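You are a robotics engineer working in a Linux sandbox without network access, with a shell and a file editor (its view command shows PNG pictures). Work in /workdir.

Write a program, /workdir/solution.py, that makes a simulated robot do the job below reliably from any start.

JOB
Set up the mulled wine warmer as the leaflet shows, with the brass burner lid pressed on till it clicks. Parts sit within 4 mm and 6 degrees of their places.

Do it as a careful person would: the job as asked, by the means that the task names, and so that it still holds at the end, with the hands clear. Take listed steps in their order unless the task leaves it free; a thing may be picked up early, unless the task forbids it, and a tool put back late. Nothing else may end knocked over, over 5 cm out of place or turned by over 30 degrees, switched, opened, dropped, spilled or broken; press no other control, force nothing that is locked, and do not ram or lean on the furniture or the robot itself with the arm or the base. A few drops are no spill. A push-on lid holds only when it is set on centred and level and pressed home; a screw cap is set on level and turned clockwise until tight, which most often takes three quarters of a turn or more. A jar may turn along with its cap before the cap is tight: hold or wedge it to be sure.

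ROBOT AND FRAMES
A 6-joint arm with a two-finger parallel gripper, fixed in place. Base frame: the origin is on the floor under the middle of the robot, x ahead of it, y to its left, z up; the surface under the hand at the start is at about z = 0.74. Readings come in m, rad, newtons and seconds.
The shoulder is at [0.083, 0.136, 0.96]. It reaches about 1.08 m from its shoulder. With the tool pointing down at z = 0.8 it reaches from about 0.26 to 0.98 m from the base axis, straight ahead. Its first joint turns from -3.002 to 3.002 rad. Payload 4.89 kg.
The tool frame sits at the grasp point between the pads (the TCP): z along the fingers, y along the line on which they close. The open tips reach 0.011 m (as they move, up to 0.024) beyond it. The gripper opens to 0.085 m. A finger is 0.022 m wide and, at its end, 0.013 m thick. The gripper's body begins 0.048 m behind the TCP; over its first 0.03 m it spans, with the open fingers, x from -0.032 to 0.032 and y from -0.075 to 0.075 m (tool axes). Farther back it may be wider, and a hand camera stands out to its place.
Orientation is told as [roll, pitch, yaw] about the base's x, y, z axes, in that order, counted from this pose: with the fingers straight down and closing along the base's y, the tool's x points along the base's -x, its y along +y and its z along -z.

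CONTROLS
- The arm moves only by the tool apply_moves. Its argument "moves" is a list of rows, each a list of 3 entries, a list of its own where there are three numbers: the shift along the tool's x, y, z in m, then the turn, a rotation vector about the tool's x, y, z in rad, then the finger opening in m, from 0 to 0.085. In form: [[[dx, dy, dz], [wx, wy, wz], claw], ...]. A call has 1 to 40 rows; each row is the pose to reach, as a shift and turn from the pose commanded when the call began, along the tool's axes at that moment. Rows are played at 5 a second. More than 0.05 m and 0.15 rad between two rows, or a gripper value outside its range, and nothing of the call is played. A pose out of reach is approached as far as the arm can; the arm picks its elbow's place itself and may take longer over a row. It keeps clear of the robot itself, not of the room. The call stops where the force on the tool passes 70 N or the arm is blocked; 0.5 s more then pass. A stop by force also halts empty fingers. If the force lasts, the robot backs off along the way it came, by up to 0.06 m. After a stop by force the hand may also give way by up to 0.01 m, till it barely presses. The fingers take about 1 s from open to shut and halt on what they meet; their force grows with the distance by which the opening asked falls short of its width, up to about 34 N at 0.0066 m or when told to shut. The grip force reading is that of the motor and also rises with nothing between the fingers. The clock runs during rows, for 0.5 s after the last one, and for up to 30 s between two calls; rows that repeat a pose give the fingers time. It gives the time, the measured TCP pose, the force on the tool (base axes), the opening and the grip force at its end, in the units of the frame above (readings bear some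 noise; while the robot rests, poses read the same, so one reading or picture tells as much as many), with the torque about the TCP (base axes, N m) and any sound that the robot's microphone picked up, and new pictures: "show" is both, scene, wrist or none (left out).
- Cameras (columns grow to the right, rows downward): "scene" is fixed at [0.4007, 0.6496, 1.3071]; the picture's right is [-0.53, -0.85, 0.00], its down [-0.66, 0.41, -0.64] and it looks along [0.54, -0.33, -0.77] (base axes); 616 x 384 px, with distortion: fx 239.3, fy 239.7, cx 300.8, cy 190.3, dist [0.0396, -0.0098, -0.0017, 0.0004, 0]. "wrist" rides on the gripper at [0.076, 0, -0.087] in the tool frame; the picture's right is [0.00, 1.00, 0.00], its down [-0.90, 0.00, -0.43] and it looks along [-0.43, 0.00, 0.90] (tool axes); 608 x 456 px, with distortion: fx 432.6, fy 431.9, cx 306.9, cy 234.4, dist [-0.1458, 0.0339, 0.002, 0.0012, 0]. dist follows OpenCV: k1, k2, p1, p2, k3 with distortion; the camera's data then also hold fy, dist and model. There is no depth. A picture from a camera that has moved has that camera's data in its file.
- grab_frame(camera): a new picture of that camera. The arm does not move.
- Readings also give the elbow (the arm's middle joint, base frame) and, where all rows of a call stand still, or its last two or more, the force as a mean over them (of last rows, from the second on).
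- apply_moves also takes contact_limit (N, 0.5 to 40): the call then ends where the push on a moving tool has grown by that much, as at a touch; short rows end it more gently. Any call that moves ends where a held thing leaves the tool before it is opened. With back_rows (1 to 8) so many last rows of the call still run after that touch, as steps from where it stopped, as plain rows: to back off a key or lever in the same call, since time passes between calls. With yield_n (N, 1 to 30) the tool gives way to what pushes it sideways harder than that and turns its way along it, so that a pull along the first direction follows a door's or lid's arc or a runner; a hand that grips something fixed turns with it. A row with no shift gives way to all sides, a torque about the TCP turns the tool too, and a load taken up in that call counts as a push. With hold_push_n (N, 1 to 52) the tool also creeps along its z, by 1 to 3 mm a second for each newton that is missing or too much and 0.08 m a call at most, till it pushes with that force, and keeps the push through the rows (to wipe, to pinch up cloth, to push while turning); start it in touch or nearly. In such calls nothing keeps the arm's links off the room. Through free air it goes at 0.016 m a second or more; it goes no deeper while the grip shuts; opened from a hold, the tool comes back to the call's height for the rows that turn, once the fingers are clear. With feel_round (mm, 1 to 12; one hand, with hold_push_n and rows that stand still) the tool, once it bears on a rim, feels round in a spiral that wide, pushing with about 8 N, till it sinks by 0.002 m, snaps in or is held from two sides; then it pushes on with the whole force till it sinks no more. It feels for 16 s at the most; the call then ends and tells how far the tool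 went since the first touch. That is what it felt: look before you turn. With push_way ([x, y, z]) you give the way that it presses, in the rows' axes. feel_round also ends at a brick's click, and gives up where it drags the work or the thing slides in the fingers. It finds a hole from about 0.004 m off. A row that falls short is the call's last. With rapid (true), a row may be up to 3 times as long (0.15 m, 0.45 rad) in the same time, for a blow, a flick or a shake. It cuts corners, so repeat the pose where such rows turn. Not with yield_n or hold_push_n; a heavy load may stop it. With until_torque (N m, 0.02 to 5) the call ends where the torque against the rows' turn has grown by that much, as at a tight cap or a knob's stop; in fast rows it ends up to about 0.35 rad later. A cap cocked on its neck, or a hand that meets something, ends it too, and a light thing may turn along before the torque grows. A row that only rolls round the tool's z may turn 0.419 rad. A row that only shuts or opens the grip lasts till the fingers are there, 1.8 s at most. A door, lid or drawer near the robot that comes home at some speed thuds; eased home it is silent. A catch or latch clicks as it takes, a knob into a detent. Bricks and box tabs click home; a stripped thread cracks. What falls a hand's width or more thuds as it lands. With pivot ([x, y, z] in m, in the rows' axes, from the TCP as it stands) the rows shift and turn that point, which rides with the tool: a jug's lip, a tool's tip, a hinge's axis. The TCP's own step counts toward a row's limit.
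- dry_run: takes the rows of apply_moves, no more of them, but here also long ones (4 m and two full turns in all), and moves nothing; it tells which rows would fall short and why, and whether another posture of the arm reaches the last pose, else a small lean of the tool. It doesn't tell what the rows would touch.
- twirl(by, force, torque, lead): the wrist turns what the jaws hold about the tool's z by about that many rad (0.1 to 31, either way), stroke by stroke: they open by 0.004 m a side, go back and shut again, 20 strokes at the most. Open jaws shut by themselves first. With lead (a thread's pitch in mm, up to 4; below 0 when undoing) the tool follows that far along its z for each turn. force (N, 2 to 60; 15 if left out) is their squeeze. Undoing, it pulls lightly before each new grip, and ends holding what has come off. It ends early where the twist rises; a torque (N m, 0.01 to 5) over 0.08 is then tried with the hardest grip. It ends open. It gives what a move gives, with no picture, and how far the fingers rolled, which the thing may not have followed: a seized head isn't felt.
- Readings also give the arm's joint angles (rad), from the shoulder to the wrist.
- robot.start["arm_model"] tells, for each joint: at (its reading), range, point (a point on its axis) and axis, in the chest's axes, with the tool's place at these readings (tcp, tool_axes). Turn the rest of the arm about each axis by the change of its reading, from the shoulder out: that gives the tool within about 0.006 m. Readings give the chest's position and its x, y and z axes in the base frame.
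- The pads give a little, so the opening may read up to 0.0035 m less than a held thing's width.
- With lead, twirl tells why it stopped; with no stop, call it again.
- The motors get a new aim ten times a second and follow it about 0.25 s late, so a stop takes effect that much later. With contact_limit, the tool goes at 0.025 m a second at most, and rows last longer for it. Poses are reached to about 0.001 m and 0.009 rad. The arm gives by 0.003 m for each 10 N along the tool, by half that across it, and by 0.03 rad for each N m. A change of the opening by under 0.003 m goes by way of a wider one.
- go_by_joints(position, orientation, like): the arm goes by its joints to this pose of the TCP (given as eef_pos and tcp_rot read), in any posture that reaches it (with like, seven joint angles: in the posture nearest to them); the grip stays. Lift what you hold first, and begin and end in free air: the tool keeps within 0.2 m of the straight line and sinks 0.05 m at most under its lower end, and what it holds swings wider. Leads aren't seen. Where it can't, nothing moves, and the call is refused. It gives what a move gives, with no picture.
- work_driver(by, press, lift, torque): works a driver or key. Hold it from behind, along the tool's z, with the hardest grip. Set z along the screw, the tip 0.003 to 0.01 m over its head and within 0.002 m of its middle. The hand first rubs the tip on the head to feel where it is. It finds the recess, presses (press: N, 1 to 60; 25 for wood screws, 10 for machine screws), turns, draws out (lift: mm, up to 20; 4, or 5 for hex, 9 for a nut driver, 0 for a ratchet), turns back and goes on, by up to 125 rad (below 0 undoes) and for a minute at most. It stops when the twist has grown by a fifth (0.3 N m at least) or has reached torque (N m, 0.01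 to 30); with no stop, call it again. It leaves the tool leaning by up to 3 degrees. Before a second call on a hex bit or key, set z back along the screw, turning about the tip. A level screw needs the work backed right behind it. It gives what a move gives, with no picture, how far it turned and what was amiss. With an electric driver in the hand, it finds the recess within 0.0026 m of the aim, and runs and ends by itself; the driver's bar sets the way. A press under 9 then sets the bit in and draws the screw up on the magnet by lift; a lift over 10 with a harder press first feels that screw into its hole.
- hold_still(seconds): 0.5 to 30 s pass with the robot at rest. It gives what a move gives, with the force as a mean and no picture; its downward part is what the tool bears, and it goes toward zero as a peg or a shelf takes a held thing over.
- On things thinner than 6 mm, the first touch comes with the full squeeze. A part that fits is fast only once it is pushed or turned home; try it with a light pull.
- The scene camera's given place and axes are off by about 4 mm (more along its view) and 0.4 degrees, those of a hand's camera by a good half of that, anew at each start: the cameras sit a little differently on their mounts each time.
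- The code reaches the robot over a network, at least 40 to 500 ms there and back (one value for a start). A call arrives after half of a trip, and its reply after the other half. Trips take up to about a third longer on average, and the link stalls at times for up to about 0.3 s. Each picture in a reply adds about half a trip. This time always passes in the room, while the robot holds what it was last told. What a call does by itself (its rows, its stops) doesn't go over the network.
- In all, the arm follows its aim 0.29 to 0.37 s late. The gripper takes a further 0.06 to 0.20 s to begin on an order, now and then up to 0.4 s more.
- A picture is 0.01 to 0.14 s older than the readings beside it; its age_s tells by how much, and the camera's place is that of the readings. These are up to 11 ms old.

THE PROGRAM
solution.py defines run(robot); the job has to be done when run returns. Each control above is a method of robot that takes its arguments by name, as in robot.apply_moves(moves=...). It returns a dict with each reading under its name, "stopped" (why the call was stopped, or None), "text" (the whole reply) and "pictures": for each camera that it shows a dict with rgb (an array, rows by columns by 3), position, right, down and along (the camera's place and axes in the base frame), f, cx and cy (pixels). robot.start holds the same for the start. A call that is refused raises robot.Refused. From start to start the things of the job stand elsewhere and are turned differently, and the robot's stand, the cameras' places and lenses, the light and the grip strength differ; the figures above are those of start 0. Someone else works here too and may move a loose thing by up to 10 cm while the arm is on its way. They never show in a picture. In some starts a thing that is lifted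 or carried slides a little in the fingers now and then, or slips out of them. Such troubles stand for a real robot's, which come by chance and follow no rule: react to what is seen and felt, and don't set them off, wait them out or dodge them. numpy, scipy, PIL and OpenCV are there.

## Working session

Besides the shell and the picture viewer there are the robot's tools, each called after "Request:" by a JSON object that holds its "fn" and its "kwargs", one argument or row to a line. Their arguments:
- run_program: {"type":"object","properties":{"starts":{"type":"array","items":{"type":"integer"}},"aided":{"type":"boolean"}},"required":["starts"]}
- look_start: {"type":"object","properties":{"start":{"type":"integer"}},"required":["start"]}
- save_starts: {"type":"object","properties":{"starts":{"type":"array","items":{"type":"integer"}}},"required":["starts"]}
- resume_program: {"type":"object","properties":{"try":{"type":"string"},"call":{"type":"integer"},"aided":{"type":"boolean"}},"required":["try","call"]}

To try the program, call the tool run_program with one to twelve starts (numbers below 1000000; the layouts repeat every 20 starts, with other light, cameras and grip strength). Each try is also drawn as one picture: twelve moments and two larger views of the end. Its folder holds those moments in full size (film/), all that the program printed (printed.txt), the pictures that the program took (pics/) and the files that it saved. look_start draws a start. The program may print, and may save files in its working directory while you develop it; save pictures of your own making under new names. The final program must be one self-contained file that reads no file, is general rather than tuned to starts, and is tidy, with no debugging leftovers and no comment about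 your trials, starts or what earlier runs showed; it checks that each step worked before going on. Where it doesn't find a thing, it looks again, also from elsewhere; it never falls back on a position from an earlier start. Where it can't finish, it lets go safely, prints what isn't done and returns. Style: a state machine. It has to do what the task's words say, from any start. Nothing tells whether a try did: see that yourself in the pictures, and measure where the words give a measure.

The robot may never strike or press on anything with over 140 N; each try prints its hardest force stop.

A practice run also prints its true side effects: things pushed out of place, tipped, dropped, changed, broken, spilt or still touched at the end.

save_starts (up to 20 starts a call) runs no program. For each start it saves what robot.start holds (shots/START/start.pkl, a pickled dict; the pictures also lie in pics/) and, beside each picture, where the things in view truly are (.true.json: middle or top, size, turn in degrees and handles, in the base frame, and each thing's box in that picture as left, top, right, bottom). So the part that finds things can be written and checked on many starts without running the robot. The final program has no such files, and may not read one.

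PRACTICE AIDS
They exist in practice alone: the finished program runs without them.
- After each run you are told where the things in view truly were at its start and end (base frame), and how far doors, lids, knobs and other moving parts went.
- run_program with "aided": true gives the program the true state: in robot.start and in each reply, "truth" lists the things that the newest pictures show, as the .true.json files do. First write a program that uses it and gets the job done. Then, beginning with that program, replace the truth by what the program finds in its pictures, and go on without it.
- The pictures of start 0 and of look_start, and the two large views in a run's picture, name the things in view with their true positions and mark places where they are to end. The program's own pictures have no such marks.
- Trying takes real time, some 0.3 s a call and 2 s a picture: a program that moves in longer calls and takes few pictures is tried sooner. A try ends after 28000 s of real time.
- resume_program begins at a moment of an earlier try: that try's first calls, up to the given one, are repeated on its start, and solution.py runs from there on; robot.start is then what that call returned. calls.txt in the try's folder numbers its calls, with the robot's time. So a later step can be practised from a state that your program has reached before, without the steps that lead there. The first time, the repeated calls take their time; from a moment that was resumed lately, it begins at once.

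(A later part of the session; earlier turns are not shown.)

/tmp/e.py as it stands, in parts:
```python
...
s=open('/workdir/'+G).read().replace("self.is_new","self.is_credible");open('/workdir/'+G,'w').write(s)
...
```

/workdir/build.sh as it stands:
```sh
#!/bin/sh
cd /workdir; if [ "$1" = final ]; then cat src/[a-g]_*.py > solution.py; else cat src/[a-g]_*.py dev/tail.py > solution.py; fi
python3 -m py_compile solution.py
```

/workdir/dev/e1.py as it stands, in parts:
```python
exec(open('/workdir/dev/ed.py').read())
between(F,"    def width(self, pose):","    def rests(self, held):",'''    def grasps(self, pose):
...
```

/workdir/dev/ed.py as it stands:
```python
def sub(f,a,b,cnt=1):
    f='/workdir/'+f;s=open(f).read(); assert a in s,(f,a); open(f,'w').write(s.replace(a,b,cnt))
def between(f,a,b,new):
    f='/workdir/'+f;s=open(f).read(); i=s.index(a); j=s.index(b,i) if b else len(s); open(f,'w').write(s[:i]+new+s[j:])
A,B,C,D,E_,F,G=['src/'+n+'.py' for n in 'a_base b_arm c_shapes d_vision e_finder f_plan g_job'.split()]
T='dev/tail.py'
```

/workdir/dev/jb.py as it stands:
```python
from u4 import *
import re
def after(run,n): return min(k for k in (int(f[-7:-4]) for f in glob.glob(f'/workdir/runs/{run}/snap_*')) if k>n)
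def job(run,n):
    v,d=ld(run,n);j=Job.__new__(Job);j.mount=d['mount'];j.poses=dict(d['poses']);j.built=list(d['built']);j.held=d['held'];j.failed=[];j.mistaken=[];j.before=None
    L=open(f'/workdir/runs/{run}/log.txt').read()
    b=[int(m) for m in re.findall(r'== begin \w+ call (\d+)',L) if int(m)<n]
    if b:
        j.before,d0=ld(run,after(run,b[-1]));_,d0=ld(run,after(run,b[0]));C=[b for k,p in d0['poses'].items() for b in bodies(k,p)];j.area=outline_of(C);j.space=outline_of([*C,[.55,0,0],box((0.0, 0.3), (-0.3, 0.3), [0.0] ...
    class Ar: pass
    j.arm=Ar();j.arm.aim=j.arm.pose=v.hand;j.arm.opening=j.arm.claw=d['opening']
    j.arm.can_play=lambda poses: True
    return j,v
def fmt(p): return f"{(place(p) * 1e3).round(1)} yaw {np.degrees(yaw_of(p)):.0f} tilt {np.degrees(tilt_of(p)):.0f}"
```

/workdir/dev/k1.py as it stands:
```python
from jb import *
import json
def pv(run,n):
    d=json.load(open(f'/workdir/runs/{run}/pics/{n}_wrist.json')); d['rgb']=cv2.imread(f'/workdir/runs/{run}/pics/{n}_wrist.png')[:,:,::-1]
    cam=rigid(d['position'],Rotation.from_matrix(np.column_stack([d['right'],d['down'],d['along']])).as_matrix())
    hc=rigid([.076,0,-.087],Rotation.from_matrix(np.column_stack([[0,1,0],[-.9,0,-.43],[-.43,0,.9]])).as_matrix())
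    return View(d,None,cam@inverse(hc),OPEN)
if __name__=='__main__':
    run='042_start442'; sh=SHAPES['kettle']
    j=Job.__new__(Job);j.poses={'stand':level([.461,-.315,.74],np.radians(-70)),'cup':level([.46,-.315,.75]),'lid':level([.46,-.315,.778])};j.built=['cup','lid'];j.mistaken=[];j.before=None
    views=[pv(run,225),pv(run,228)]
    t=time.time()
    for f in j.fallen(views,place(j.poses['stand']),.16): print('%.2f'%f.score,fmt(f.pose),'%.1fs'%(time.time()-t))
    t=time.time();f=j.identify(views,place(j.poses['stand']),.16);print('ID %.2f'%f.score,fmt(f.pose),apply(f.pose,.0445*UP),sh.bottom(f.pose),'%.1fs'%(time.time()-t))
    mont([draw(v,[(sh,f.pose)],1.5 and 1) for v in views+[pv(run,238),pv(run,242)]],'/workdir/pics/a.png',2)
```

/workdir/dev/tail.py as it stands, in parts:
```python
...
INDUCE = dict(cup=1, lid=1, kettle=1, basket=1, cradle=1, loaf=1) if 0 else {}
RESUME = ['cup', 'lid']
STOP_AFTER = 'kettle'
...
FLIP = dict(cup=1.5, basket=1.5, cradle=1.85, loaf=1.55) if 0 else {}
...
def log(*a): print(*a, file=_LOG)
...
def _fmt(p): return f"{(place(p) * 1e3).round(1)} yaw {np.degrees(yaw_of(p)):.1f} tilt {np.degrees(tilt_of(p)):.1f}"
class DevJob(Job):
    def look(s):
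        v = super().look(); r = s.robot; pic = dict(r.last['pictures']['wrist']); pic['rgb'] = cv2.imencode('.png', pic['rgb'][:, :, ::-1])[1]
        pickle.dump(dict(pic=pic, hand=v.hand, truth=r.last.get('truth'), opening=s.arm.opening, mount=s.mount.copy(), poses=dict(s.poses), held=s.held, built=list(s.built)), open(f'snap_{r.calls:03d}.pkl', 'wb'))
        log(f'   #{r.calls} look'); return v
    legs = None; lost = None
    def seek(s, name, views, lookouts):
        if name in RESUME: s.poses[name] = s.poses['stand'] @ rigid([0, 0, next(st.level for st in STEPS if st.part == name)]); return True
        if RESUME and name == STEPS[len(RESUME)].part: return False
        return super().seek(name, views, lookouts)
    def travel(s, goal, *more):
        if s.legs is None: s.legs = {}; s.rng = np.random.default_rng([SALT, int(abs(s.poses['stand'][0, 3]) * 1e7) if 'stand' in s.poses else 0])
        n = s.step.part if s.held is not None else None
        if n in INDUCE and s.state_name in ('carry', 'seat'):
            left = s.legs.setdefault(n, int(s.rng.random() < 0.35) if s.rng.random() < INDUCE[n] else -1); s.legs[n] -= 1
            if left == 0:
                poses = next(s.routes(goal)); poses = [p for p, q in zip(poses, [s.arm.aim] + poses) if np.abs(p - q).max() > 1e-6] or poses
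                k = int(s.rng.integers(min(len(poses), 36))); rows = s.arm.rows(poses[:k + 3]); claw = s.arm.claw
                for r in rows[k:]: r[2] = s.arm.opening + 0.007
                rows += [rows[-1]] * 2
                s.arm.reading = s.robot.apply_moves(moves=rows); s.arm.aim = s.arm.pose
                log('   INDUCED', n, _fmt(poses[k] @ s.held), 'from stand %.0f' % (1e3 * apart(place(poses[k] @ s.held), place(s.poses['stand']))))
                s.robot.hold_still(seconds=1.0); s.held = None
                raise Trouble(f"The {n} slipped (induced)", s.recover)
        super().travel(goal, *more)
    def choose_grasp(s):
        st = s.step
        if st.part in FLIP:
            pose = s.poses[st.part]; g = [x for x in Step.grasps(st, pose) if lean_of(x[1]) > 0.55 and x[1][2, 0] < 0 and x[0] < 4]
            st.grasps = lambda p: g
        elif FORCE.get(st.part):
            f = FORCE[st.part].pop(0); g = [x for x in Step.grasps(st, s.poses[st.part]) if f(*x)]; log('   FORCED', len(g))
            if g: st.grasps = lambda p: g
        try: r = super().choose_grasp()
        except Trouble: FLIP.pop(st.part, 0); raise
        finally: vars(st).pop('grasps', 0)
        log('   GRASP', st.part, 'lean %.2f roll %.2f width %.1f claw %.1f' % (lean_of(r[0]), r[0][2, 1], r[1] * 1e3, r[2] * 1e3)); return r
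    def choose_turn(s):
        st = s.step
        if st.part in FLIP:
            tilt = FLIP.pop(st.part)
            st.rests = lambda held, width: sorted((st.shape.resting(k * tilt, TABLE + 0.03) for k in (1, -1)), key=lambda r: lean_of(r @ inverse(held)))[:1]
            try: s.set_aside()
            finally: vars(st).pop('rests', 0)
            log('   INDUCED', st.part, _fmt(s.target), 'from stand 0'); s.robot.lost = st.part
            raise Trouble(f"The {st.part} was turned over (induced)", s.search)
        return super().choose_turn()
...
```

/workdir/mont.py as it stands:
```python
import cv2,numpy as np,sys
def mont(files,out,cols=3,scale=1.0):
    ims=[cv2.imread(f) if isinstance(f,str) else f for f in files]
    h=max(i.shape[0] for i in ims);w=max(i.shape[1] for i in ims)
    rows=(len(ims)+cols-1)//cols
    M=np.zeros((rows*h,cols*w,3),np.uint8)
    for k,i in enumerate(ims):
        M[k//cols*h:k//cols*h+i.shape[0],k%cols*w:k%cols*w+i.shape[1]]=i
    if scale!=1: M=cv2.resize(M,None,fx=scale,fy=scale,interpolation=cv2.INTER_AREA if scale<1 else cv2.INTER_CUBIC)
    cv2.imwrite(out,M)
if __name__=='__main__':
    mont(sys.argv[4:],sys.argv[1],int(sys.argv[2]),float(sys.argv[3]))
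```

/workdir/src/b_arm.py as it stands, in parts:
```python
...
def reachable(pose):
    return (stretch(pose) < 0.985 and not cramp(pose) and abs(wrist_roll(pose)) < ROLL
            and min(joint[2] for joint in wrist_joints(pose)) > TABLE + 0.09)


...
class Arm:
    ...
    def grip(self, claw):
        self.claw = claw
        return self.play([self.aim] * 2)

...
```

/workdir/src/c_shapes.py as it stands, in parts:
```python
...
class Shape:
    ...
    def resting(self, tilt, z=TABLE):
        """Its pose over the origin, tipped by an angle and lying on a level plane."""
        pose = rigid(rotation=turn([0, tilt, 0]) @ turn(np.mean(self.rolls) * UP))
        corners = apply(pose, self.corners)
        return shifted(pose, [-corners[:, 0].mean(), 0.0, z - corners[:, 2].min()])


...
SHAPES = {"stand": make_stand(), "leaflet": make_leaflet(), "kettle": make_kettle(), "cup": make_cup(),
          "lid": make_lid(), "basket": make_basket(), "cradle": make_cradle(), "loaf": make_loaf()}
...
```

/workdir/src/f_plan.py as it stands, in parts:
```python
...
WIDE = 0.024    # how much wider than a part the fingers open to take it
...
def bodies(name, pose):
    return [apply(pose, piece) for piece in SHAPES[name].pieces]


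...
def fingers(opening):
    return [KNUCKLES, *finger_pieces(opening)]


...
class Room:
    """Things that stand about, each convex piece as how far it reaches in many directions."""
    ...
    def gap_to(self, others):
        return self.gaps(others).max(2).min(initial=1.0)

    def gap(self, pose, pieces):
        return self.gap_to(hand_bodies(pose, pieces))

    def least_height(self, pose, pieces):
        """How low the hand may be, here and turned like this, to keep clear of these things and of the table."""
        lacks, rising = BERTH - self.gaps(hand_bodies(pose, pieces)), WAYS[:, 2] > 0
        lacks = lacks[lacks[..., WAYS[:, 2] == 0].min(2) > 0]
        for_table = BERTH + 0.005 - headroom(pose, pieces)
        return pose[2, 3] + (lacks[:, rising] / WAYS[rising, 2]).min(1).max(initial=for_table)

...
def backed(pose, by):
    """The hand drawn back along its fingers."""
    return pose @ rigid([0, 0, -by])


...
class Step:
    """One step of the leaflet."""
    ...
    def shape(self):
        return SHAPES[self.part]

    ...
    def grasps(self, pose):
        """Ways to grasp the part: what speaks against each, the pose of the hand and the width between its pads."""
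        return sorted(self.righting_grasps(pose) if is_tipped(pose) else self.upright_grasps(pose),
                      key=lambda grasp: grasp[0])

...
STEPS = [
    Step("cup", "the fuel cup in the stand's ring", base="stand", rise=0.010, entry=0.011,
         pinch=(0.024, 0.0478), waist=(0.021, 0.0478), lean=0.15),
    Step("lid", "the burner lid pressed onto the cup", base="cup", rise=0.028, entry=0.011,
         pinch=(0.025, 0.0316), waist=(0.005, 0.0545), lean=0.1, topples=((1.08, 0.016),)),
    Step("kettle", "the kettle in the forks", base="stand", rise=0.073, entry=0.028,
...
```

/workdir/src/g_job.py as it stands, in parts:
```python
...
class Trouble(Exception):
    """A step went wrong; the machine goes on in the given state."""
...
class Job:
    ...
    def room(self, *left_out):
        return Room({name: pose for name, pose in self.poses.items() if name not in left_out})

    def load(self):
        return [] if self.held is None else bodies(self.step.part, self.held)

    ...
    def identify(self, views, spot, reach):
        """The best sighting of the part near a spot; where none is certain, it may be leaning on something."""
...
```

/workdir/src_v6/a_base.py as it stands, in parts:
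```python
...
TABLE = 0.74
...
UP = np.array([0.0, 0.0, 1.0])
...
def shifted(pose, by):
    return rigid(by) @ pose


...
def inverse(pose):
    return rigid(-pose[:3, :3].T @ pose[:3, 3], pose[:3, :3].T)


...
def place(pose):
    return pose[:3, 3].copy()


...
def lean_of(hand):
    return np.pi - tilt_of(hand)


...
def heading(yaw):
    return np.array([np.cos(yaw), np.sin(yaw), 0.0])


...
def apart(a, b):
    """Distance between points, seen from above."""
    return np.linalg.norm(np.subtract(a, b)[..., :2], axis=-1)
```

```bash
cd /workdir && python3 - <<'EOF'
exec(open('/workdir/dev/ed.py').read())
sub(T, "RESUME = ['cup', 'lid']", "RESUME = []\nLAY = 1\nNEARDROPS = dict(kettle=2)")
sub(T, "        if n in INDUCE and s.state_name in ('carry', 'seat'):", '''        if NEARDROPS.get(n) and s.state_name == 'seat':
            NEARDROPS[n] -= 1; s.troubles = 0; mid = place(s.poses['stand']); room = s.room(n); pieces = fingers(s.arm.opening) + s.load()
            while True:
                h = shifted(goal, s.rng.uniform(*((0.05, 0.16) if n == 'kettle' else (0.015, 0.07))) * heading(s.rng.uniform(0, 7)))
                h[2, 3] = max(h[2, 3], room.least_height(h, pieces))
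                if reachable(h): break
            super().travel(h); log('   INDUCED', n, _fmt(h @ s.held), 'from stand %.0f' % (1e3 * apart(place(h @ s.held), mid)))
            s.arm.grip(s.arm.opening + 0.007); s.robot.hold_still(seconds=1.0); s.held = None
            raise Trouble(f"The {n} slipped (induced)", s.recover)
        if n in INDUCE and s.state_name in ('carry', 'seat'):''')
sub(T, '''        if st.part in FLIP:
            pose = s.poses''', '''        if st.part == 'kettle' and s.lay:
            pose = s.poses[st.part]; g = [x for x in Step.grasps(st, pose) if lean_of(x[1]) < 0.05 and abs(x[1][:3, 1] @ pose[:3, 0]) < 0.3]
            if g: st.grasps = lambda p: g
        elif st.part in FLIP:
            pose = s.poses''')
sub(T, '''        if st.part in FLIP:
            tilt = FLIP.pop(st.part)
''', '''        if st.part in FLIP or st.part == 'kettle' and s.lay:
            tilt = FLIP.pop(st.part, 1.3); s.lay -= st.part == 'kettle'
''')
sub(T, "sorted((st.shape.resting(k * tilt, TABLE + 0.03) for k in (1, -1)), key=lambda r: lean_of(r @ inverse(held)))[:1]",
  "sorted((st.shape.resting(k * tilt, TABLE + (0.004 if st.part == 'kettle' else 0.03)) for k in (1, -1)), key=lambda r: lean_of(r @ inverse(held)) - 10 * (r @ inverse(held))[2, 3] * (st.part == 'kettle'))[:1]")
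sub(T, "    legs = None; lost = None\n", "    legs = None; lost = None; lay = LAY\n")
EOF
./build.sh
```

```text
(no output)
```

Request:
{"fn": "run_program", "kwargs": {
  "starts": [442,440,443,446],
  "aided": true
}}

```text
start 442: the program ran to its end; ended at 1578 s after 484 calls; force stops 0; side effects: none; picture: runs/044_start442/film.png
truly, at the start (base frame, m): iron warmer stand middle [0.461, -0.315, 0.825], turned -70.0 degrees; fuel cup middle [0.532, -0.521, 0.757], turned -125.0 degrees; copper kettle middle [0.714, -0.185, 0.784], turned 172.0 degrees; spice basket middle [0.299, -0.653, 0.769], turned -130.0 degrees; sugar cradle middle [0.43, -0.813, 0.748], turned 128.0 degrees; sugar loaf middle [0.451, -0.547, 0.791], turned -126.0 degrees; brass burner lid middle [0.349, -0.422, 0.751], turned 143.0 degrees
truly, at the end (base frame, m): iron warmer stand middle [0.46, -0.314, 0.825], turned -70.0 degrees; fuel cup middle [0.46, -0.313, 0.767], turned -137.0 degrees; copper kettle middle [0.544, -0.467, 0.806], turned 113.0 degrees; spice basket middle [0.299, -0.653, 0.769], turned -130.0 degrees; sugar cradle middle [0.43, -0.813, 0.748], turned 128.0 degrees; sugar loaf middle [0.451, -0.547, 0.791], turned -126.0 degrees; brass burner lid middle [0.46, -0.313, 0.789], turned -160.0 degrees
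The kettle was turned over (induced).
The kettle slipped (induced).
The kettle was set down for a new hold.
The kettle slipped (induced).
The kettle wasn't found.
The kettle wasn't found.
The kettle wasn't found.
Not done: the kettle in the forks; the spice basket in the kettle's ring; the sugar cradle across the kettle; the sugar loaf in the cradle.

start 440: the program ran to its end; ended at 929 s after 516 calls; force stops 0; side effects: none; picture: runs/044_start440/film.png
truly, at the start (base frame, m): iron warmer stand middle [0.527, 0.148, 0.825], turned 91.0 degrees; fuel cup middle [0.633, -0.074, 0.757], turned 119.0 degrees; copper kettle middle [0.571, 0.544, 0.784], turned 140.0 degrees; spice basket middle [0.543, 0.0, 0.769], turned 68.0 degrees; sugar cradle middle [0.69, -0.226, 0.748], turned -43.0 degrees; sugar loaf middle [0.713, 0.119, 0.791], turned -86.0 degrees; brass burner lid middle [0.399, 0.03, 0.751], turned 148.0 degrees
truly, at the end (base frame, m): iron warmer stand middle [0.527, 0.149, 0.825], turned 91.0 degrees; fuel cup middle [0.527, 0.149, 0.767], turned 160.0 degrees; copper kettle middle [-0.1, 0.662, 0.06], turned 30.0 degrees; spice basket middle [0.543, 0.0, 0.769], turned 68.0 degrees; sugar cradle middle [0.69, -0.226, 0.748], turned -43.0 degrees; sugar loaf middle [0.713, 0.119, 0.791], turned -86.0 degrees; brass burner lid middle [0.527, 0.149, 0.789], turned 121.0 degrees
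The cup slipped out of the fingers.
The cup has moved.
The cup has moved.
The cup slipped out of the fingers.
The lid slipped out of the fingers.
The kettle was turned over (induced).
The kettle slipped out of the fingers.
The kettle slipped out of the fingers.
The kettle slipped (induced).
The kettle wasn't found.
The kettle wasn't found.
The kettle wasn't found.
Not done: the kettle in the forks; the spice basket in the kettle's ring; the sugar cradle across the kettle; the sugar loaf in the cradle.

start 443: the program ran to its end; ended at 692 s after 353 calls; force stops 0; side effects: ww kettle was dropped, not set down; picture: runs/044_start443/film.png
truly, at the start (base frame, m): iron warmer stand middle [0.78, -0.106, 0.825], turned 23.0 degrees; fuel cup middle [0.608, -0.47, 0.757], turned -48.0 degrees; copper kettle middle [0.932, -0.203, 0.784], turned -137.0 degrees; spice basket middle [0.42, -0.52, 0.769], turned -175.0 degrees; sugar cradle middle [0.549, -0.268, 0.748], turned 54.0 degrees; sugar loaf middle [0.622, -0.58, 0.791], turned 50.0 degrees; brass burner lid middle [0.772, -0.337, 0.751], turned -82.0 degrees
truly, at the end (base frame, m): iron warmer stand middle [0.78, -0.106, 0.825], turned 23.0 degrees; fuel cup middle [0.78, -0.108, 0.767], turned -18.0 degrees; copper kettle middle [0.78, -0.107, 0.857], turned 23.0 degrees; spice basket middle [0.42, -0.52, 0.769], turned -175.0 degrees; sugar cradle middle [0.549, -0.268, 0.748], turned 54.0 degrees; sugar loaf middle [0.622, -0.58, 0.791], turned 50.0 degrees
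The kettle was turned over (induced).
The kettle has moved.
The kettle was set down for a new hold.
The kettle slipped (induced).
The kettle was set down for a new hold.
The kettle slipped (induced).
The kettle slipped out of the fingers.
The kettle has moved.
The mulled wine warmer is set up.

start 446: the program ran to its end; ended at 807 s after 282 calls; force stops 0; side effects: none; picture: runs/044_start446/film.png
truly, at the start (base frame, m): iron warmer stand middle [0.542, -0.333, 0.825], turned -39.0 degrees; fuel cup middle [0.386, -0.435, 0.757], turned -47.0 degrees; copper kettle middle [0.768, -0.192, 0.784], turned 66.0 degrees; spice basket middle [0.315, -0.497, 0.769], turned -136.0 degrees; sugar cradle middle [0.315, -0.627, 0.748], turned 37.0 degrees; sugar loaf middle [0.568, -0.533, 0.791], turned -27.0 degrees; brass burner lid middle [0.47, -0.658, 0.751], turned 141.0 degrees
truly, at the end (base frame, m): iron warmer stand middle [0.541, -0.332, 0.825], turned -39.0 degrees; fuel cup middle [0.542, -0.331, 0.767], turned -30.0 degrees; copper kettle middle [0.625, -0.495, 0.8], turned 171.0 degrees; spice basket middle [0.315, -0.497, 0.769], turned -136.0 degrees; sugar cradle middle [0.315, -0.627, 0.748], turned 37.0 degrees; sugar loaf middle [0.564, -0.543, 0.791], turned -24.0 degrees; brass burner lid middle [0.542, -0.331, 0.789], turned 125.0 degrees; leaflet middle [0.815, -0.538, 0.873], turned -135.0 degrees
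The kettle was turned over (induced).
The kettle slipped (induced).
The kettle wasn't found.
There is no room to grasp the kettle.
There is no room to grasp the kettle.
There is no room to grasp the kettle.
There is no room to grasp the kettle.
There is no room to grasp the kettle.
There is no room to grasp the kettle.
There is no room to grasp the kettle.
There is no room to grasp the kettle.
Not done: the kettle in the forks; the spice basket in the kettle's ring; the sugar cradle across the kettle; the sugar loaf in the cradle.
```

```bash
cd /workdir/runs; for r in 044_start442 044_start440 044_start443 044_start446; do echo "#### $r"; grep -E "INDUCED|LANDED|FOUND|ASIDE|GRASP|TROUBLE|NOTE|HELD|FOLLOW" $r/log.txt | grep -E "kettle|NOTE" | cut -c1-190 | head -42; done
```

```text
#### 044_start442
   GRASP kettle lean 0.00 roll -0.00 width 5.2 claw 29.2
   FOLLOW kettle True [ 713.6 -185.7  740. ] yaw -7.7 tilt 0.0  TRUE [0.714, -0.185] foot 0.74 yaw 172.0 tilt 0
   FOLLOW kettle True [ 713.7 -185.2  740. ] yaw -7.6 tilt 0.0  TRUE [0.714, -0.185] foot 0.74 yaw 172.0 tilt 0
   HELD kettle NEW [ 0.9 58.4 78.1] world [ 711.5 -185.3  780.7] yaw -7.7 tilt 1.6  TRUE [0.712, -0.187] foot 0.78 yaw 172.0 tilt 1
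   HELD kettle NEW [-0.4 55.4 76. ] world [ 731.  -250.5  844.4] yaw 27.7 tilt 75.8  TRUE [0.708, -0.213] foot 0.784 yaw -149.0 tilt 75
   ASIDE kettle [ 731.3 -251.5  799.8] yaw 30.0 tilt 74.5
   INDUCED kettle [ 731.3 -251.5  799.8] yaw 30.0 tilt 74.5 from stand 0
!! TROUBLE The kettle was turned over (induced)
   LANDED kettle [0.71, -0.237, 0.784] foot 0.74 tilt 0
   FOUND kettle [ 710.2 -236.8  740. ] yaw 21.2 tilt 0.0  TRUE [0.71, -0.237] foot 0.74 yaw -159.0 tilt 0
   GRASP kettle lean 0.00 roll -0.00 width 5.2 claw 29.2
   FOLLOW kettle True [ 709.9 -236.9  740. ] yaw 21.3 tilt 0.0  TRUE [0.71, -0.237] foot 0.74 yaw -159.0 tilt 0
   FOLLOW kettle True [ 710.4 -236.8  740. ] yaw 21.2 tilt 0.0  TRUE [0.71, -0.237] foot 0.74 yaw -159.0 tilt 0
   HELD kettle NEW [ 0.7 58.1 76.7] world [ 709.7 -238.4  782.6] yaw 21.2 tilt 1.2  TRUE [0.71, -0.24] foot 0.782 yaw -160.0 tilt 1
   HELD kettle NEW [ 0.9 56.9 74.7] world [ 619.  -354.9  861.7] yaw -70.7 tilt 0.4  TRUE [0.618, -0.355] foot 0.86 yaw 109.0 tilt 1
   INDUCED kettle [ 465.8 -379.4  930. ] yaw -70.1 tilt 0.0 from stand 65
!! TROUBLE The kettle slipped (induced)
   LANDED kettle [0.457, -0.363, 0.941] foot 0.837 tilt 33
   FOUND kettle [ 437.5 -306.3  835.6] yaw -66.5 tilt 2.0  TRUE [0.437, -0.305] foot 0.831 yaw 113.0 tilt 2
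   GRASP kettle lean 0.28 roll 0.03 width 5.2 claw 29.2
   FOLLOW kettle True [ 437.  -306.3  835.4] yaw -66.5 tilt 1.9  TRUE [0.437, -0.305] foot 0.831 yaw 113.0 tilt 2
   FOLLOW kettle True [ 437.3 -306.3  835.6] yaw -66.6 tilt 2.0  TRUE [0.437, -0.305] foot 0.831 yaw 113.0 tilt 2
   HELD kettle NEW [-18.3  56.8  74.9] world [ 428.6 -315.   876.4] yaw -66.3 tilt 0.8  TRUE [0.428, -0.315] foot 0.874 yaw 113.0 tilt 2
   HELD kettle NEW [-18.1  57.   75.3] world [ 661.  -213.9  780.3] yaw -30.4 tilt 0.9  TRUE [0.661, -0.215] foot 0.78 yaw 149.0 tilt 1
   ASIDE kettle [ 660.1 -214.8  740. ] yaw -30.0 tilt 0.0
!! TROUBLE The kettle was set down for a new hold
   FOUND kettle [ 659.8 -215.8  740. ] yaw -30.4 tilt 0.0  TRUE [0.66, -0.216] foot 0.74 yaw 150.0 tilt 0
   GRASP kettle lean 0.00 roll -0.00 width 5.2 claw 29.2
   FOLLOW kettle True [ 660.  -216.3  740. ] yaw -30.5 tilt 0.0  TRUE [0.66, -0.216] foot 0.74 yaw 150.0 tilt 0
   FOLLOW kettle True [ 660.1 -215.9  740. ] yaw -30.5 tilt 0.0  TRUE [0.66, -0.216] foot 0.74 yaw 150.0 tilt 0
   HELD kettle NEW [ 0.4 57.8 76.3] world [ 658.5 -215.5  782.4] yaw -29.9 tilt 1.5  TRUE [0.658, -0.216] foot 0.78 yaw 150.0 tilt 2
   HELD kettle NEW [ 0.7 56.7 75.1] world [ 620.1 -272.3  862.3] yaw -70.4 tilt 0.4  TRUE [0.62, -0.272] foot 0.86 yaw 110.0 tilt 1
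   INDUCED kettle [ 541.1 -452.2  922.5] yaw -70.1 tilt 0.0 from stand 159
!! TROUBLE The kettle slipped (induced)
   LANDED kettle [0.544, -0.467, 0.806] foot 0.704 tilt 32
!! TROUBLE The kettle wasn't found
!! TROUBLE The kettle wasn't found
!! TROUBLE The kettle wasn't found
#### 044_start440
   GRASP kettle lean 0.00 roll -0.00 width 5.2 claw 29.2
   FOLLOW kettle True [571.2 544.6 740. ] yaw -40.3 tilt 0.0  TRUE [0.571, 0.544] foot 0.74 yaw 140.0 tilt 0
   FOLLOW kettle True [571.2 544.6 740. ] yaw -40.4 tilt 0.0  TRUE [0.571, 0.544] foot 0.74 yaw 140.0 tilt 0
   HELD kettle NEW [ -0.8 -54.6  76. ] world [574.8 548.9 782.4] yaw -39.8 tilt 2.1  TRUE [0.573, 0.547] foot 0.781 yaw 140.0 tilt 1
   HELD kettle NEW [  0.3 -55.1  77.7] world [615.3 571.4 838. ] yaw -63.2 tilt 74.8  TRUE [0.576, 0.548] foot 0.779 yaw 120.0 tilt 73
   ASIDE kettle [614.  570.  799.8] yaw -60.0 tilt 74.5
   INDUCED kettle [614.  570.  799.8] yaw -60.0 tilt 74.5 from stand 0
!! TROUBLE The kettle was turned over (induced)
   LANDED kettle [0.552, 0.577, 0.784] foot 0.74 tilt 0
   FOUND kettle [552.2 577.  740. ] yaw -8.9 tilt 0.0  TRUE [0.552, 0.577] foot 0.74 yaw 171.0 tilt 0
   GRASP kettle lean 0.00 roll -0.00 width 5.2 claw 29.2
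   FOLLOW kettle True [552.4 577.  740. ] yaw -8.9 tilt 0.0  TRUE [0.552, 0.577] foot 0.74 yaw 171.0 tilt 0
   FOLLOW kettle True [552.5 577.1 740. ] yaw -9.0 tilt 0.0  TRUE [0.552, 0.577] foot 0.74 yaw 171.0 tilt 0
   HELD kettle NEW [  0.1 -56.8  74.7] world [551.8 578.5 784.3] yaw -8.1 tilt 0.8  TRUE [0.552, 0.578] foot 0.781 yaw 172.0 tilt 1
!! TROUBLE The kettle slipped out of the fingers
   LANDED kettle [0.488, 0.387, 0.784] foot 0.74 tilt 0
   FOUND kettle [488.3 387.  740. ] yaw -37.3 tilt 0.0  TRUE [0.488, 0.387] foot 0.74 yaw 143.0 tilt 0
   GRASP kettle lean 0.00 roll -0.00 width 5.2 claw 29.2
   FOLLOW kettle True [488.7 387.  740. ] yaw -37.4 tilt 0.0  TRUE [0.488, 0.387] foot 0.74 yaw 143.0 tilt 0
   FOLLOW kettle True [488.5 386.9 740. ] yaw -37.4 tilt 0.0  TRUE [0.488, 0.387] foot 0.74 yaw 143.0 tilt 0
!! TROUBLE The kettle slipped out of the fingers
   LANDED kettle [0.489, 0.391, 0.784] foot 0.74 tilt 0
   FOUND kettle [489.9 391.  740. ] yaw -35.2 tilt 0.0  TRUE [0.489, 0.391] foot 0.74 yaw 145.0 tilt 0
   GRASP kettle lean 0.00 roll -0.00 width 5.2 claw 29.2
   FOLLOW kettle True [489.8 391.  740. ] yaw -35.1 tilt 0.0  TRUE [0.489, 0.391] foot 0.74 yaw 145.0 tilt 0
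   FOLLOW kettle True [489.8 390.9 740. ] yaw -35.2 tilt 0.0  TRUE [0.489, 0.391] foot 0.74 yaw 145.0 tilt 0
   HELD kettle NEW [  0.1 -56.2  75.5] world [489.1 394.5 783.1] yaw -34.2 tilt 1.2  TRUE [0.489, 0.394] foot 0.781 yaw 146.0 tilt 1
   HELD kettle NEW [  0.5 -56.   75.6] world [407.7 148.7 861.7] yaw -88.9 tilt 0.3  TRUE [0.408, 0.149] foot 0.861 yaw 91.0 tilt 1
   INDUCED kettle [475.1 176.9 930. ] yaw -89.0 tilt 0.0 from stand 59
!! TROUBLE The kettle slipped (induced)
   LANDED kettle [-0.1, 0.662, 0.06] foot -0.043 tilt 89
!! TROUBLE The kettle wasn't found
!! TROUBLE The kettle wasn't found
!! TROUBLE The kettle wasn't found
#### 044_start443
   GRASP kettle lean 0.00 roll 0.00 width 5.2 claw 29.2
   FOLLOW kettle True [ 932.5 -203.   740. ] yaw 43.2 tilt 0.0  TRUE [0.932, -0.203] foot 0.74 yaw -137.0 tilt 0
   FOLLOW kettle True [ 932.8 -203.   740. ] yaw 43.1 tilt 0.0  TRUE [0.932, -0.203] foot 0.74 yaw -137.0 tilt 0
   HELD kettle NEW [  0.6 -57.2  76.3] world [ 930.8 -201.9  781. ] yaw 44.1 tilt 1.4  TRUE [0.931, -0.201] foot 0.78 yaw -136.0 tilt 1
   HELD kettle NEW [ -8.4 -56.   95.2] world [ 836.9 -285.2  836.1] yaw -62.4 tilt 75.6  TRUE [0.798, -0.302] foot 0.774 yaw 114.0 tilt 75
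   ASIDE kettle [ 816.9 -285.5  799.8] yaw -60.0 tilt 74.5
   INDUCED kettle [ 816.9 -285.5  799.8] yaw -60.0 tilt 74.5 from stand 0
!! TROUBLE The kettle was turned over (induced)
   LANDED kettle [0.682, -0.365, 0.8] foot 0.738 tilt 89
   FOUND kettle [ 721.6 -345.9  800.4] yaw 23.0 tilt 89.4  TRUE [0.682, -0.365] foot 0.738 yaw 116.0 tilt 89
   GRASP kettle lean 0.19 roll -0.01 width 80.0 claw 104.0
   FOLLOW kettle False [ 722.6 -347.   797.9] yaw 19.9 tilt 89.6  TRUE [0.682, -0.365] foot 0.738 yaw 116.0 tilt 89
!! TROUBLE The kettle has moved
   GRASP kettle lean 0.06 roll -0.01 width 80.0 claw 104.0
   FOLLOW kettle True [ 722.4 -347.1  797.8] yaw 7.0 tilt 89.7  TRUE [0.682, -0.365] foot 0.738 yaw 116.0 tilt 89
   FOLLOW kettle True [ 722.5 -346.4  799.4] yaw 27.7 tilt 90.0  TRUE [0.682, -0.365] foot 0.738 yaw 116.0 tilt 89
   HELD kettle NEW [ 0.9 39.2 58.7] world [ 721.7 -345.7  843.2] yaw 18.3 tilt 89.7  TRUE [0.682, -0.365] foot 0.782 yaw 116.0 tilt 89
   HELD kettle NEW [ 1.3 39.6 58.5] world [ 760.4 -346.3  807.8] yaw 58.2 tilt 29.1  TRUE [0.78, -0.357] foot 0.777 yaw -121.0 tilt 29
   ASIDE kettle [ 761.9 -346.1  768.4] yaw 60.0 tilt 28.6
!! TROUBLE The kettle was set down for a new hold
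   FOUND kettle [ 755.7 -342.   740. ] yaw 60.4 tilt 0.0  TRUE [0.756, -0.341] foot 0.74 yaw -120.0 tilt 0
   GRASP kettle lean 0.00 roll 0.00 width 5.2 claw 29.2
   FOLLOW kettle True [ 756.  -341.8  740. ] yaw 60.5 tilt 0.0  TRUE [0.756, -0.341] foot 0.74 yaw -120.0 tilt 0
   FOLLOW kettle True [ 755.6 -341.8  740. ] yaw 60.5 tilt 0.0  TRUE [0.756, -0.341] foot 0.74 yaw -120.0 tilt 0
   HELD kettle NEW [  0.6 -57.4  74.8] world [ 757.7 -341.3  783.1] yaw 60.6 tilt 0.9  TRUE [0.758, -0.342] foot 0.781 yaw -119.0 tilt 1
   HELD kettle NEW [  1.2 -56.7  74.7] world [ 858.6 -266.6  859.9] yaw -156.6 tilt 0.5  TRUE [0.859, -0.266] foot 0.858 yaw 23.0 tilt 1
   INDUCED kettle [867.9  -9.8 930. ] yaw -156.8 tilt 0.0 from stand 131
!! TROUBLE The kettle slipped (induced)
   LANDED kettle [0.741, -0.03, 0.805] foot 0.701 tilt 29
   FOUND kettle [749.7 -50.5 765.9] yaw -46.5 tilt 29.5  TRUE [0.741, -0.03] foot 0.701 yaw -41.0 tilt 29
   GRASP kettle lean 0.51 roll 0.20 width 5.2 claw 29.2
   FOLLOW kettle True [749.6 -50.1 765.4] yaw -46.4 tilt 28.7  TRUE [0.741, -0.03] foot 0.701 yaw -41.0 tilt 29
   FOLLOW kettle True [750.2 -50.1 765.8] yaw -46.2 tilt 29.2  TRUE [0.741, -0.03] foot 0.701 yaw -41.0 tilt 29
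   HELD kettle NEW [ 0.  57.1 75.5] world [738.2 -31.1 804.3] yaw -46.9 tilt 28.5  TRUE [0.729, -0.012] foot 0.74 yaw -42.0 tilt 29
   HELD kettle NEW [ 0.5 56.1 80.3] world [ 727.7 -305.9  774.6] yaw -32.3 tilt 0.9  TRUE [0.728, -0.306] foot 0.772 yaw -32.0 tilt 1
   ASIDE kettle [ 730.2 -306.7  740. ] yaw -30.0 tilt 0.0
!! TROUBLE The kettle was set down for a new hold
   FOUND kettle [ 729.8 -307.3  740. ] yaw -29.8 tilt 0.0  TRUE [0.73, -0.307] foot 0.74 yaw -30.0 tilt 0
   GRASP kettle lean 0.00 roll -0.00 width 5.2 claw 29.2
   FOLLOW kettle True [ 729.6 -307.2  740. ] yaw -29.8 tilt 0.0  TRUE [0.73, -0.307] foot 0.74 yaw -30.0 tilt 0
   FOLLOW kettle True [ 729.7 -307.4  740. ] yaw -29.8 tilt 0.0  TRUE [0.73, -0.307] foot 0.74 yaw -30.0 tilt 0
   HELD kettle NEW [ 0.2 56.9 75.2] world [ 726.4 -307.8  783.4] yaw -30.1 tilt 0.7  TRUE [0.727, -0.308] foot 0.781 yaw -30.0 tilt 1
#### 044_start446
   GRASP kettle lean 0.00 roll -0.00 width 5.2 claw 29.2
   FOLLOW kettle True [ 768.1 -192.   740. ] yaw 66.0 tilt 0.0  TRUE [0.768, -0.192] foot 0.74 yaw 66.0 tilt 0
   FOLLOW kettle True [ 767.8 -191.8  740. ] yaw 66.0 tilt 0.0  TRUE [0.768, -0.192] foot 0.74 yaw 66.0 tilt 0
   HELD kettle NEW [ -2.  -55.6  74.8] world [ 771.8 -194.7  783.7] yaw 67.2 tilt 2.4  TRUE [0.77, -0.193] foot 0.782 yaw 67.0 tilt 1
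   HELD kettle NEW [ -1.3 -55.1  74.6] world [ 878.5 -203.   838.4] yaw 58.3 tilt 74.0  TRUE [0.842, -0.182] foot 0.777 yaw 61.0 tilt 73
   ASIDE kettle [ 878.5 -203.5  799.8] yaw 60.0 tilt 74.5
   INDUCED kettle [ 878.5 -203.5  799.8] yaw 60.0 tilt 74.5 from stand 0
!! TROUBLE The kettle was turned over (induced)
   LANDED kettle [0.857, -0.162, 0.784] foot 0.74 tilt 0
   FOUND kettle [ 857.1 -162.   740. ] yaw -67.6 tilt 0.0  TRUE [0.857, -0.162] foot 0.74 yaw 112.0 tilt 0
   GRASP kettle lean 0.00 roll 0.00 width 5.2 claw 29.2
   FOLLOW kettle True [ 856.9 -161.7  740. ] yaw -67.6 tilt 0.0  TRUE [0.857, -0.162] foot 0.74 yaw 112.0 tilt 0
   FOLLOW kettle True [ 856.4 -161.7  740. ] yaw -67.7 tilt 0.0  TRUE [0.857, -0.162] foot 0.74 yaw 112.0 tilt 0
   HELD kettle NEW [  1.  -57.1  74.3] world [ 856.7 -159.6  784.5] yaw -68.8 tilt 0.6  TRUE [0.857, -0.16] foot 0.782 yaw 111.0 tilt 1
   HELD kettle NEW [  1.  -57.2  74.2] world [ 581.3 -492.5  949.5] yaw -39.3 tilt 0.4  TRUE [0.582, -0.492] foot 0.948 yaw 141.0 tilt 1
   INDUCED kettle [ 648.8 -414.8  930. ] yaw -38.9 tilt 0.0 from stand 135
!! TROUBLE The kettle slipped (induced)
   NOTE moved sugar loaf [0.568, -0.533, 0.791] [0.564, -0.543, 0.791] 0
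   LANDED kettle [0.625, -0.495, 0.8] foot 0.697 tilt 89
!! TROUBLE The kettle wasn't found
   FOUND kettle [ 633.  -451.7  798.6] yaw 80.1 tilt 89.7  TRUE [0.625, -0.495] foot 0.697 yaw 171.0 tilt 89
!! TROUBLE There is no room to grasp the kettle
   FOUND kettle [ 632.6 -452.1  798.5] yaw 78.4 tilt 89.2  TRUE [0.625, -0.495] foot 0.697 yaw 171.0 tilt 89
!! TROUBLE There is no room to grasp the kettle
   FOUND kettle [ 632.7 -452.1  798.5] yaw 78.4 tilt 89.2  TRUE [0.625, -0.495] foot 0.697 yaw 171.0 tilt 89
!! TROUBLE There is no room to grasp the kettle
   FOUND kettle [ 632.5 -452.2  798.7] yaw 78.2 tilt 89.2  TRUE [0.625, -0.495] foot 0.697 yaw 171.0 tilt 89
!! TROUBLE There is no room to grasp the kettle
   FOUND kettle [ 632.3 -451.5  799.2] yaw 79.8 tilt 89.6  TRUE [0.625, -0.495] foot 0.697 yaw 171.0 tilt 89
!! TROUBLE There is no room to grasp the kettle
   FOUND kettle [ 632.5 -452.1  798.7] yaw 78.8 tilt 89.3  TRUE [0.625, -0.495] foot 0.697 yaw 171.0 tilt 89
!! TROUBLE There is no room to grasp the kettle
   FOUND kettle [ 632.4 -452.1  798.4] yaw 78.7 tilt 89.3  TRUE [0.625, -0.495] foot 0.697 yaw 171.0 tilt 89
!! TROUBLE There is no room to grasp the kettle
   FOUND kettle [ 632.4 -452.   798.6] yaw 78.1 tilt 89.1  TRUE [0.625, -0.495] foot 0.697 yaw 171.0 tilt 89
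!! TROUBLE There is no room to grasp the kettle
```

```bash
cd /workdir; python3 - <<'EOF'
import cv2
from mont import mont
mont([cv2.imread(f'runs/044_start{s}/film.png')[600:] for s in (442,440,446)],'pics/a.png',1)
EOF
```

```text
(no output)
```

View /workdir/pics/a.png

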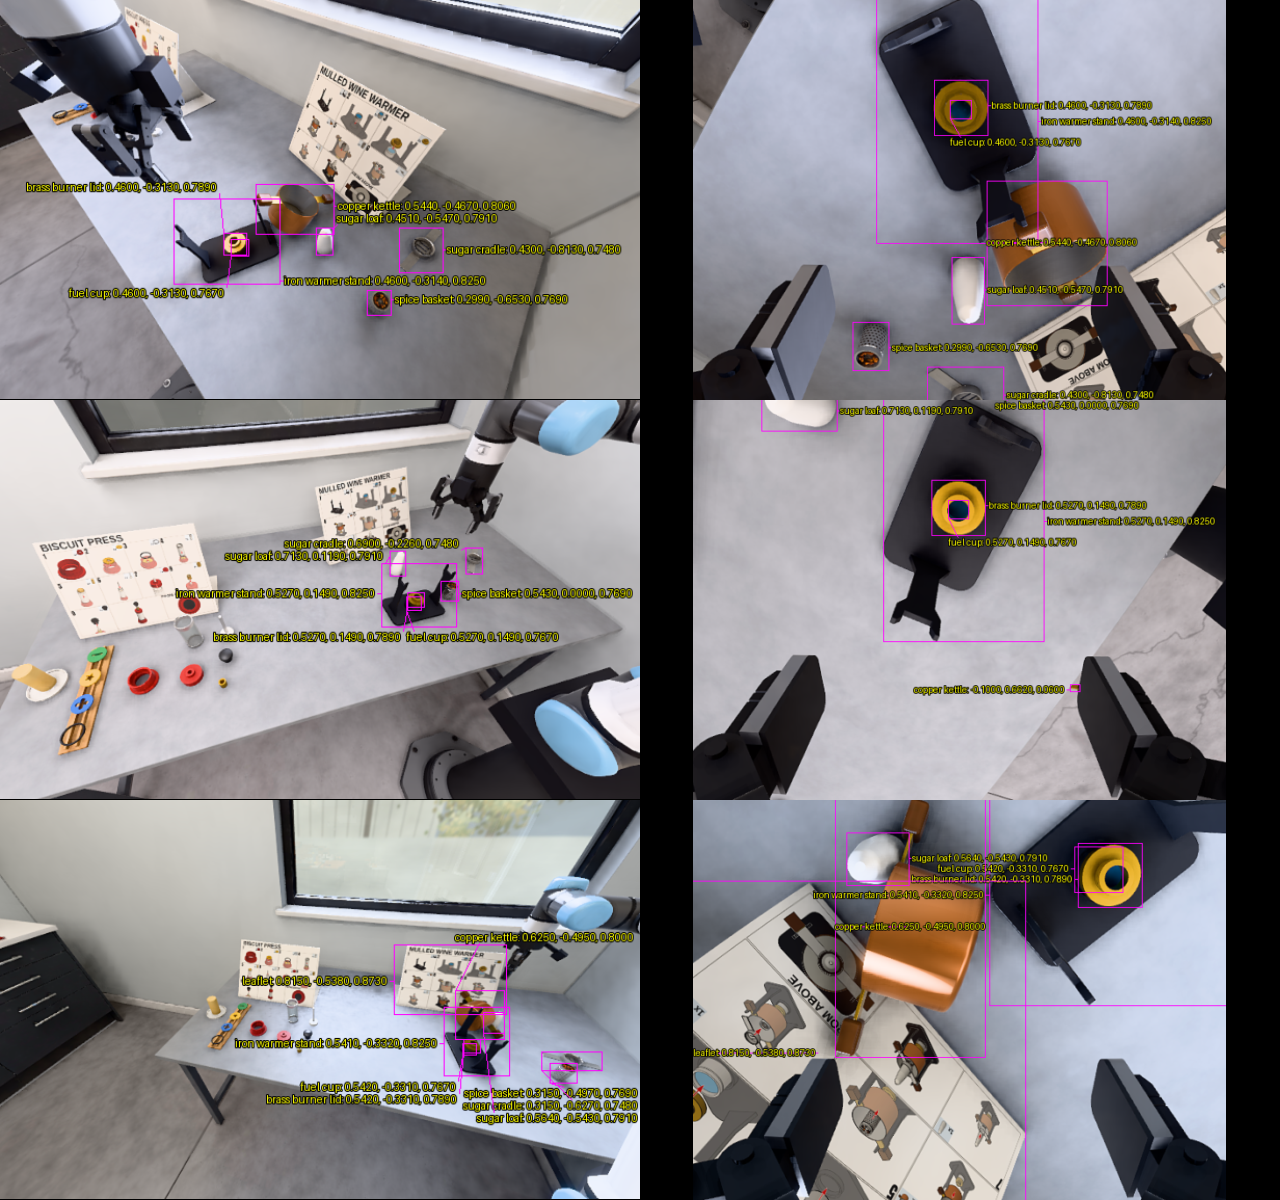

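```bash
cd /workdir && cat > dev/k5.py <<'EOF'
from k1 import *
run='044_start446';L=open(f'/workdir/runs/{run}/log.txt').read()
n=int(re.findall(r'== approach kettle call (\d+)',L)[-3]);j,v=job(run,after(run,n-8));sh=SHAPES['kettle'];st=STEPS[2]
a=after(run,n-8);b=after(run,a);views=[ld(run,a)[0],ld(run,b)[0]];print(n,a,b,list(j.poses))
f=j.identify(views,np.array([.625,-.495,.74]),.16);pose=f.pose;print(f.score,fmt(pose))
for name in j.poses:
    if name!='kettle': print(name,Room({name:j.poses[name]}).gap_to(bodies('kettle',pose)))
for c,h,w in st.grasps(pose)[:40]:
    load=bodies('kettle',inverse(h)@pose);pieces=fingers(w+WIDE);out=[]
    for name in ('stand','leaflet','loaf'):
        room=Room({name:j.poses[name]})
        out.append((name,round(1e3*min(room.gap(backed(h,b),pieces) for b in (0,.045,.11,.19))),[round(1e3*room.gap(shifted(backed(h,.045),z*UP),pieces+load)) for z in (0,.04,.08,.12)]))
    print('%.2f lean %.2f'%(c,lean_of(h)),reachable(h),out)
EOF
cd dev && python3 k5.py
```

```text
269 263 266 ['stand', 'leaflet', 'cup', 'lid', 'basket', 'loaf', 'cradle']
0.9013223648071289 [ 632.5 -452.   798.7] yaw 79 tilt 89
stand 0.019205116774052122
leaflet 0.0033735066131448943
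cup 0.09265768631114701
lid 0.08969424551589056
basket 0.17118367152662267
loaf -0.01213095907760453
cradle 0.13208044674725938
1.15 lean 0.41 True [('stand', 3, [8, 27, 42, 42]), ('leaflet', 92, [37, 57, 77, 97]), ('loaf', 9, [-12, -3, 25, 60])]
1.15 lean 0.41 True [('stand', 3, [8, 27, 42, 42]), ('leaflet', 92, [37, 57, 77, 97]), ('loaf', 9, [-12, -3, 25, 60])]
1.16 lean 0.34 True [('stand', 3, [8, 28, 42, 42]), ('leaflet', 91, [35, 55, 75, 95]), ('loaf', 9, [-12, -2, 27, 62])]
1.16 lean 0.48 True [('stand', 3, [8, 26, 42, 42]), ('leaflet', 93, [38, 58, 78, 98]), ('loaf', 9, [-12, -5, 23, 58])]
1.18 lean 0.56 True [('stand', 3, [8, 25, 42, 42]), ('leaflet', 93, [40, 60, 80, 100]), ('loaf', 8, [-13, -6, 21, 56])]
1.18 lean 0.26 True [('stand', 3, [9, 29, 42, 42]), ('leaflet', 91, [34, 54, 74, 94]), ('loaf', 10, [-12, 0, 29, 64])]
1.23 lean 0.63 True [('stand', 3, [9, 25, 42, 42]), ('leaflet', 94, [41, 61, 81, 101]), ('loaf', 5, [-12, -8, 18, 54])]
1.23 lean 0.19 True [('stand', 4, [10, 30, 42, 42]), ('leaflet', 90, [32, 52, 72, 92]), ('loaf', 10, [-12, 1, 31, 66])]
1.29 lean 0.11 True [('stand', 4, [11, 32, 42, 42]), ('leaflet', 90, [30, 50, 70, 90]), ('loaf', 10, [-12, 3, 33, 68])]
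1.29 lean 0.71 True [('stand', 3, [11, 25, 42, 42]), ('leaflet', 95, [41, 61, 81, 101]), ('loaf', 4, [-12, -9, 16, 52])]
1.37 lean 0.78 True [('stand', 4, [13, 26, 42, 42]), ('leaflet', 95, [42, 62, 82, 102]), ('loaf', 3, [-12, -11, 13, 50])]
1.37 lean 0.04 True [('stand', 6, [13, 34, 42, 43]), ('leaflet', 89, [27, 47, 67, 87]), ('loaf', 11, [-12, 5, 35, 69])]
1.46 lean 0.48 True [('stand', 3, [8, 26, 42, 42]), ('leaflet', 93, [38, 58, 78, 98]), ('loaf', 9, [-12, -5, 23, 58])]
1.46 lean 0.34 True [('stand', 3, [8, 28, 42, 42]), ('leaflet', 91, [35, 55, 75, 95]), ('loaf', 9, [-12, -2, 27, 62])]
1.47 lean 0.04 True [('stand', 9, [17, 36, 42, 44]), ('leaflet', 89, [25, 45, 65, 85]), ('loaf', 11, [-11, 6, 36, 71])]
1.47 lean 0.86 True [('stand', 3, [18, 26, 42, 42]), ('leaflet', 96, [42, 62, 82, 102]), ('loaf', 3, [-12, -12, 11, 47])]
1.48 lean 0.56 True [('stand', 3, [8, 25, 42, 42]), ('leaflet', 93, [40, 60, 80, 100]), ('loaf', 8, [-13, -6, 21, 56])]
1.48 lean 0.26 True [('stand', 3, [9, 29, 42, 42]), ('leaflet', 91, [34, 54, 74, 94]), ('loaf', 10, [-12, 0, 29, 64])]
1.53 lean 0.63 True [('stand', 3, [9, 25, 42, 42]), ('leaflet', 94, [41, 61, 81, 101]), ('loaf', 5, [-12, -8, 18, 54])]
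1.53 lean 0.19 True [('stand', 4, [10, 30, 42, 42]), ('leaflet', 90, [32, 52, 72, 92]), ('loaf', 10, [-12, 1, 31, 66])]
1.58 lean 0.93 True [('stand', 3, [23, 26, 42, 42]), ('leaflet', 97, [43, 63, 83, 103]), ('loaf', 3, [-12, -12, 8, 44])]
1.58 lean 0.12 True [('stand', 11, [21, 38, 42, 45]), ('leaflet', 86, [22, 42, 62, 82]), ('loaf', 12, [-12, 6, 37, 72])]
1.59 lean 0.71 True [('stand', 3, [11, 25, 42, 42]), ('leaflet', 95, [41, 61, 81, 101]), ('loaf', 4, [-12, -9, 16, 52])]
1.59 lean 0.11 True [('stand', 4, [11, 32, 42, 42]), ('leaflet', 90, [30, 50, 70, 90]), ('loaf', 10, [-12, 3, 33, 68])]
1.67 lean 0.78 True [('stand', 4, [13, 26, 42, 42]), ('leaflet', 95, [42, 62, 82, 102]), ('loaf', 3, [-12, -11, 13, 50])]
1.67 lean 0.04 True [('stand', 6, [13, 34, 42, 43]), ('leaflet', 89, [27, 47, 67, 87]), ('loaf', 11, [-12, 5, 35, 69])]
1.71 lean 1.01 True [('stand', 4, [21, 26, 40, 42]), ('leaflet', 96, [42, 62, 82, 102]), ('loaf', 3, [-13, -13, 5, 42])]
1.71 lean 0.19 True [('stand', 14, [26, 40, 43, 46]), ('leaflet', 83, [20, 40, 60, 80]), ('loaf', 12, [-12, 5, 37, 71])]
1.77 lean 0.86 True [('stand', 3, [18, 26, 42, 42]), ('leaflet', 96, [42, 62, 82, 102]), ('loaf', 3, [-12, -12, 11, 47])]
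1.77 lean 0.04 True [('stand', 9, [17, 36, 42, 44]), ('leaflet', 89, [25, 45, 65, 85]), ('loaf', 11, [-11, 6, 36, 71])]
1.86 lean 1.08 True [('stand', 4, [18, 27, 39, 42]), ('leaflet', 96, [42, 62, 82, 102]), ('loaf', 1, [-13, -13, 3, 39])]
1.86 lean 0.27 True [('stand', 16, [32, 42, 43, 47]), ('leaflet', 81, [17, 37, 57, 77]), ('loaf', 13, [-12, 4, 34, 69])]
1.88 lean 0.93 True [('stand', 3, [23, 26, 42, 42]), ('leaflet', 97, [43, 63, 83, 103]), ('loaf', 3, [-12, -12, 8, 44])]
1.88 lean 0.12 True [('stand', 11, [21, 38, 42, 45]), ('leaflet', 80, [22, 42, 62, 82]), ('loaf', 12, [-12, 6, 37, 72])]
2.01 lean 1.01 True [('stand', 4, [21, 26, 40, 42]), ('leaflet', 96, [42, 62, 82, 102]), ('loaf', 3, [-13, -13, 5, 42])]
2.01 lean 0.19 True [('stand', 14, [26, 40, 43, 46]), ('leaflet', 72, [20, 40, 60, 80]), ('loaf', 12, [-12, 5, 37, 71])]
2.03 lean 1.16 True [('stand', 4, [16, 28, 38, 42]), ('leaflet', 95, [42, 62, 82, 102]), ('loaf', -2, [-13, -13, 1, 36])]
2.03 lean 0.34 True [('stand', 19, [37, 43, 43, 48]), ('leaflet', 78, [14, 34, 54, 74]), ('loaf', 13, [-12, 1, 32, 67])]
2.16 lean 1.08 True [('stand', 4, [18, 27, 39, 42]), ('leaflet', 96, [42, 62, 82, 102]), ('loaf', 1, [-13, -13, 3, 39])]
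2.16 lean 0.27 True [('stand', 16, [32, 42, 43, 47]), ('leaflet', 65, [17, 37, 57, 77]), ('loaf', 13, [-12, 4, 34, 69])]
```

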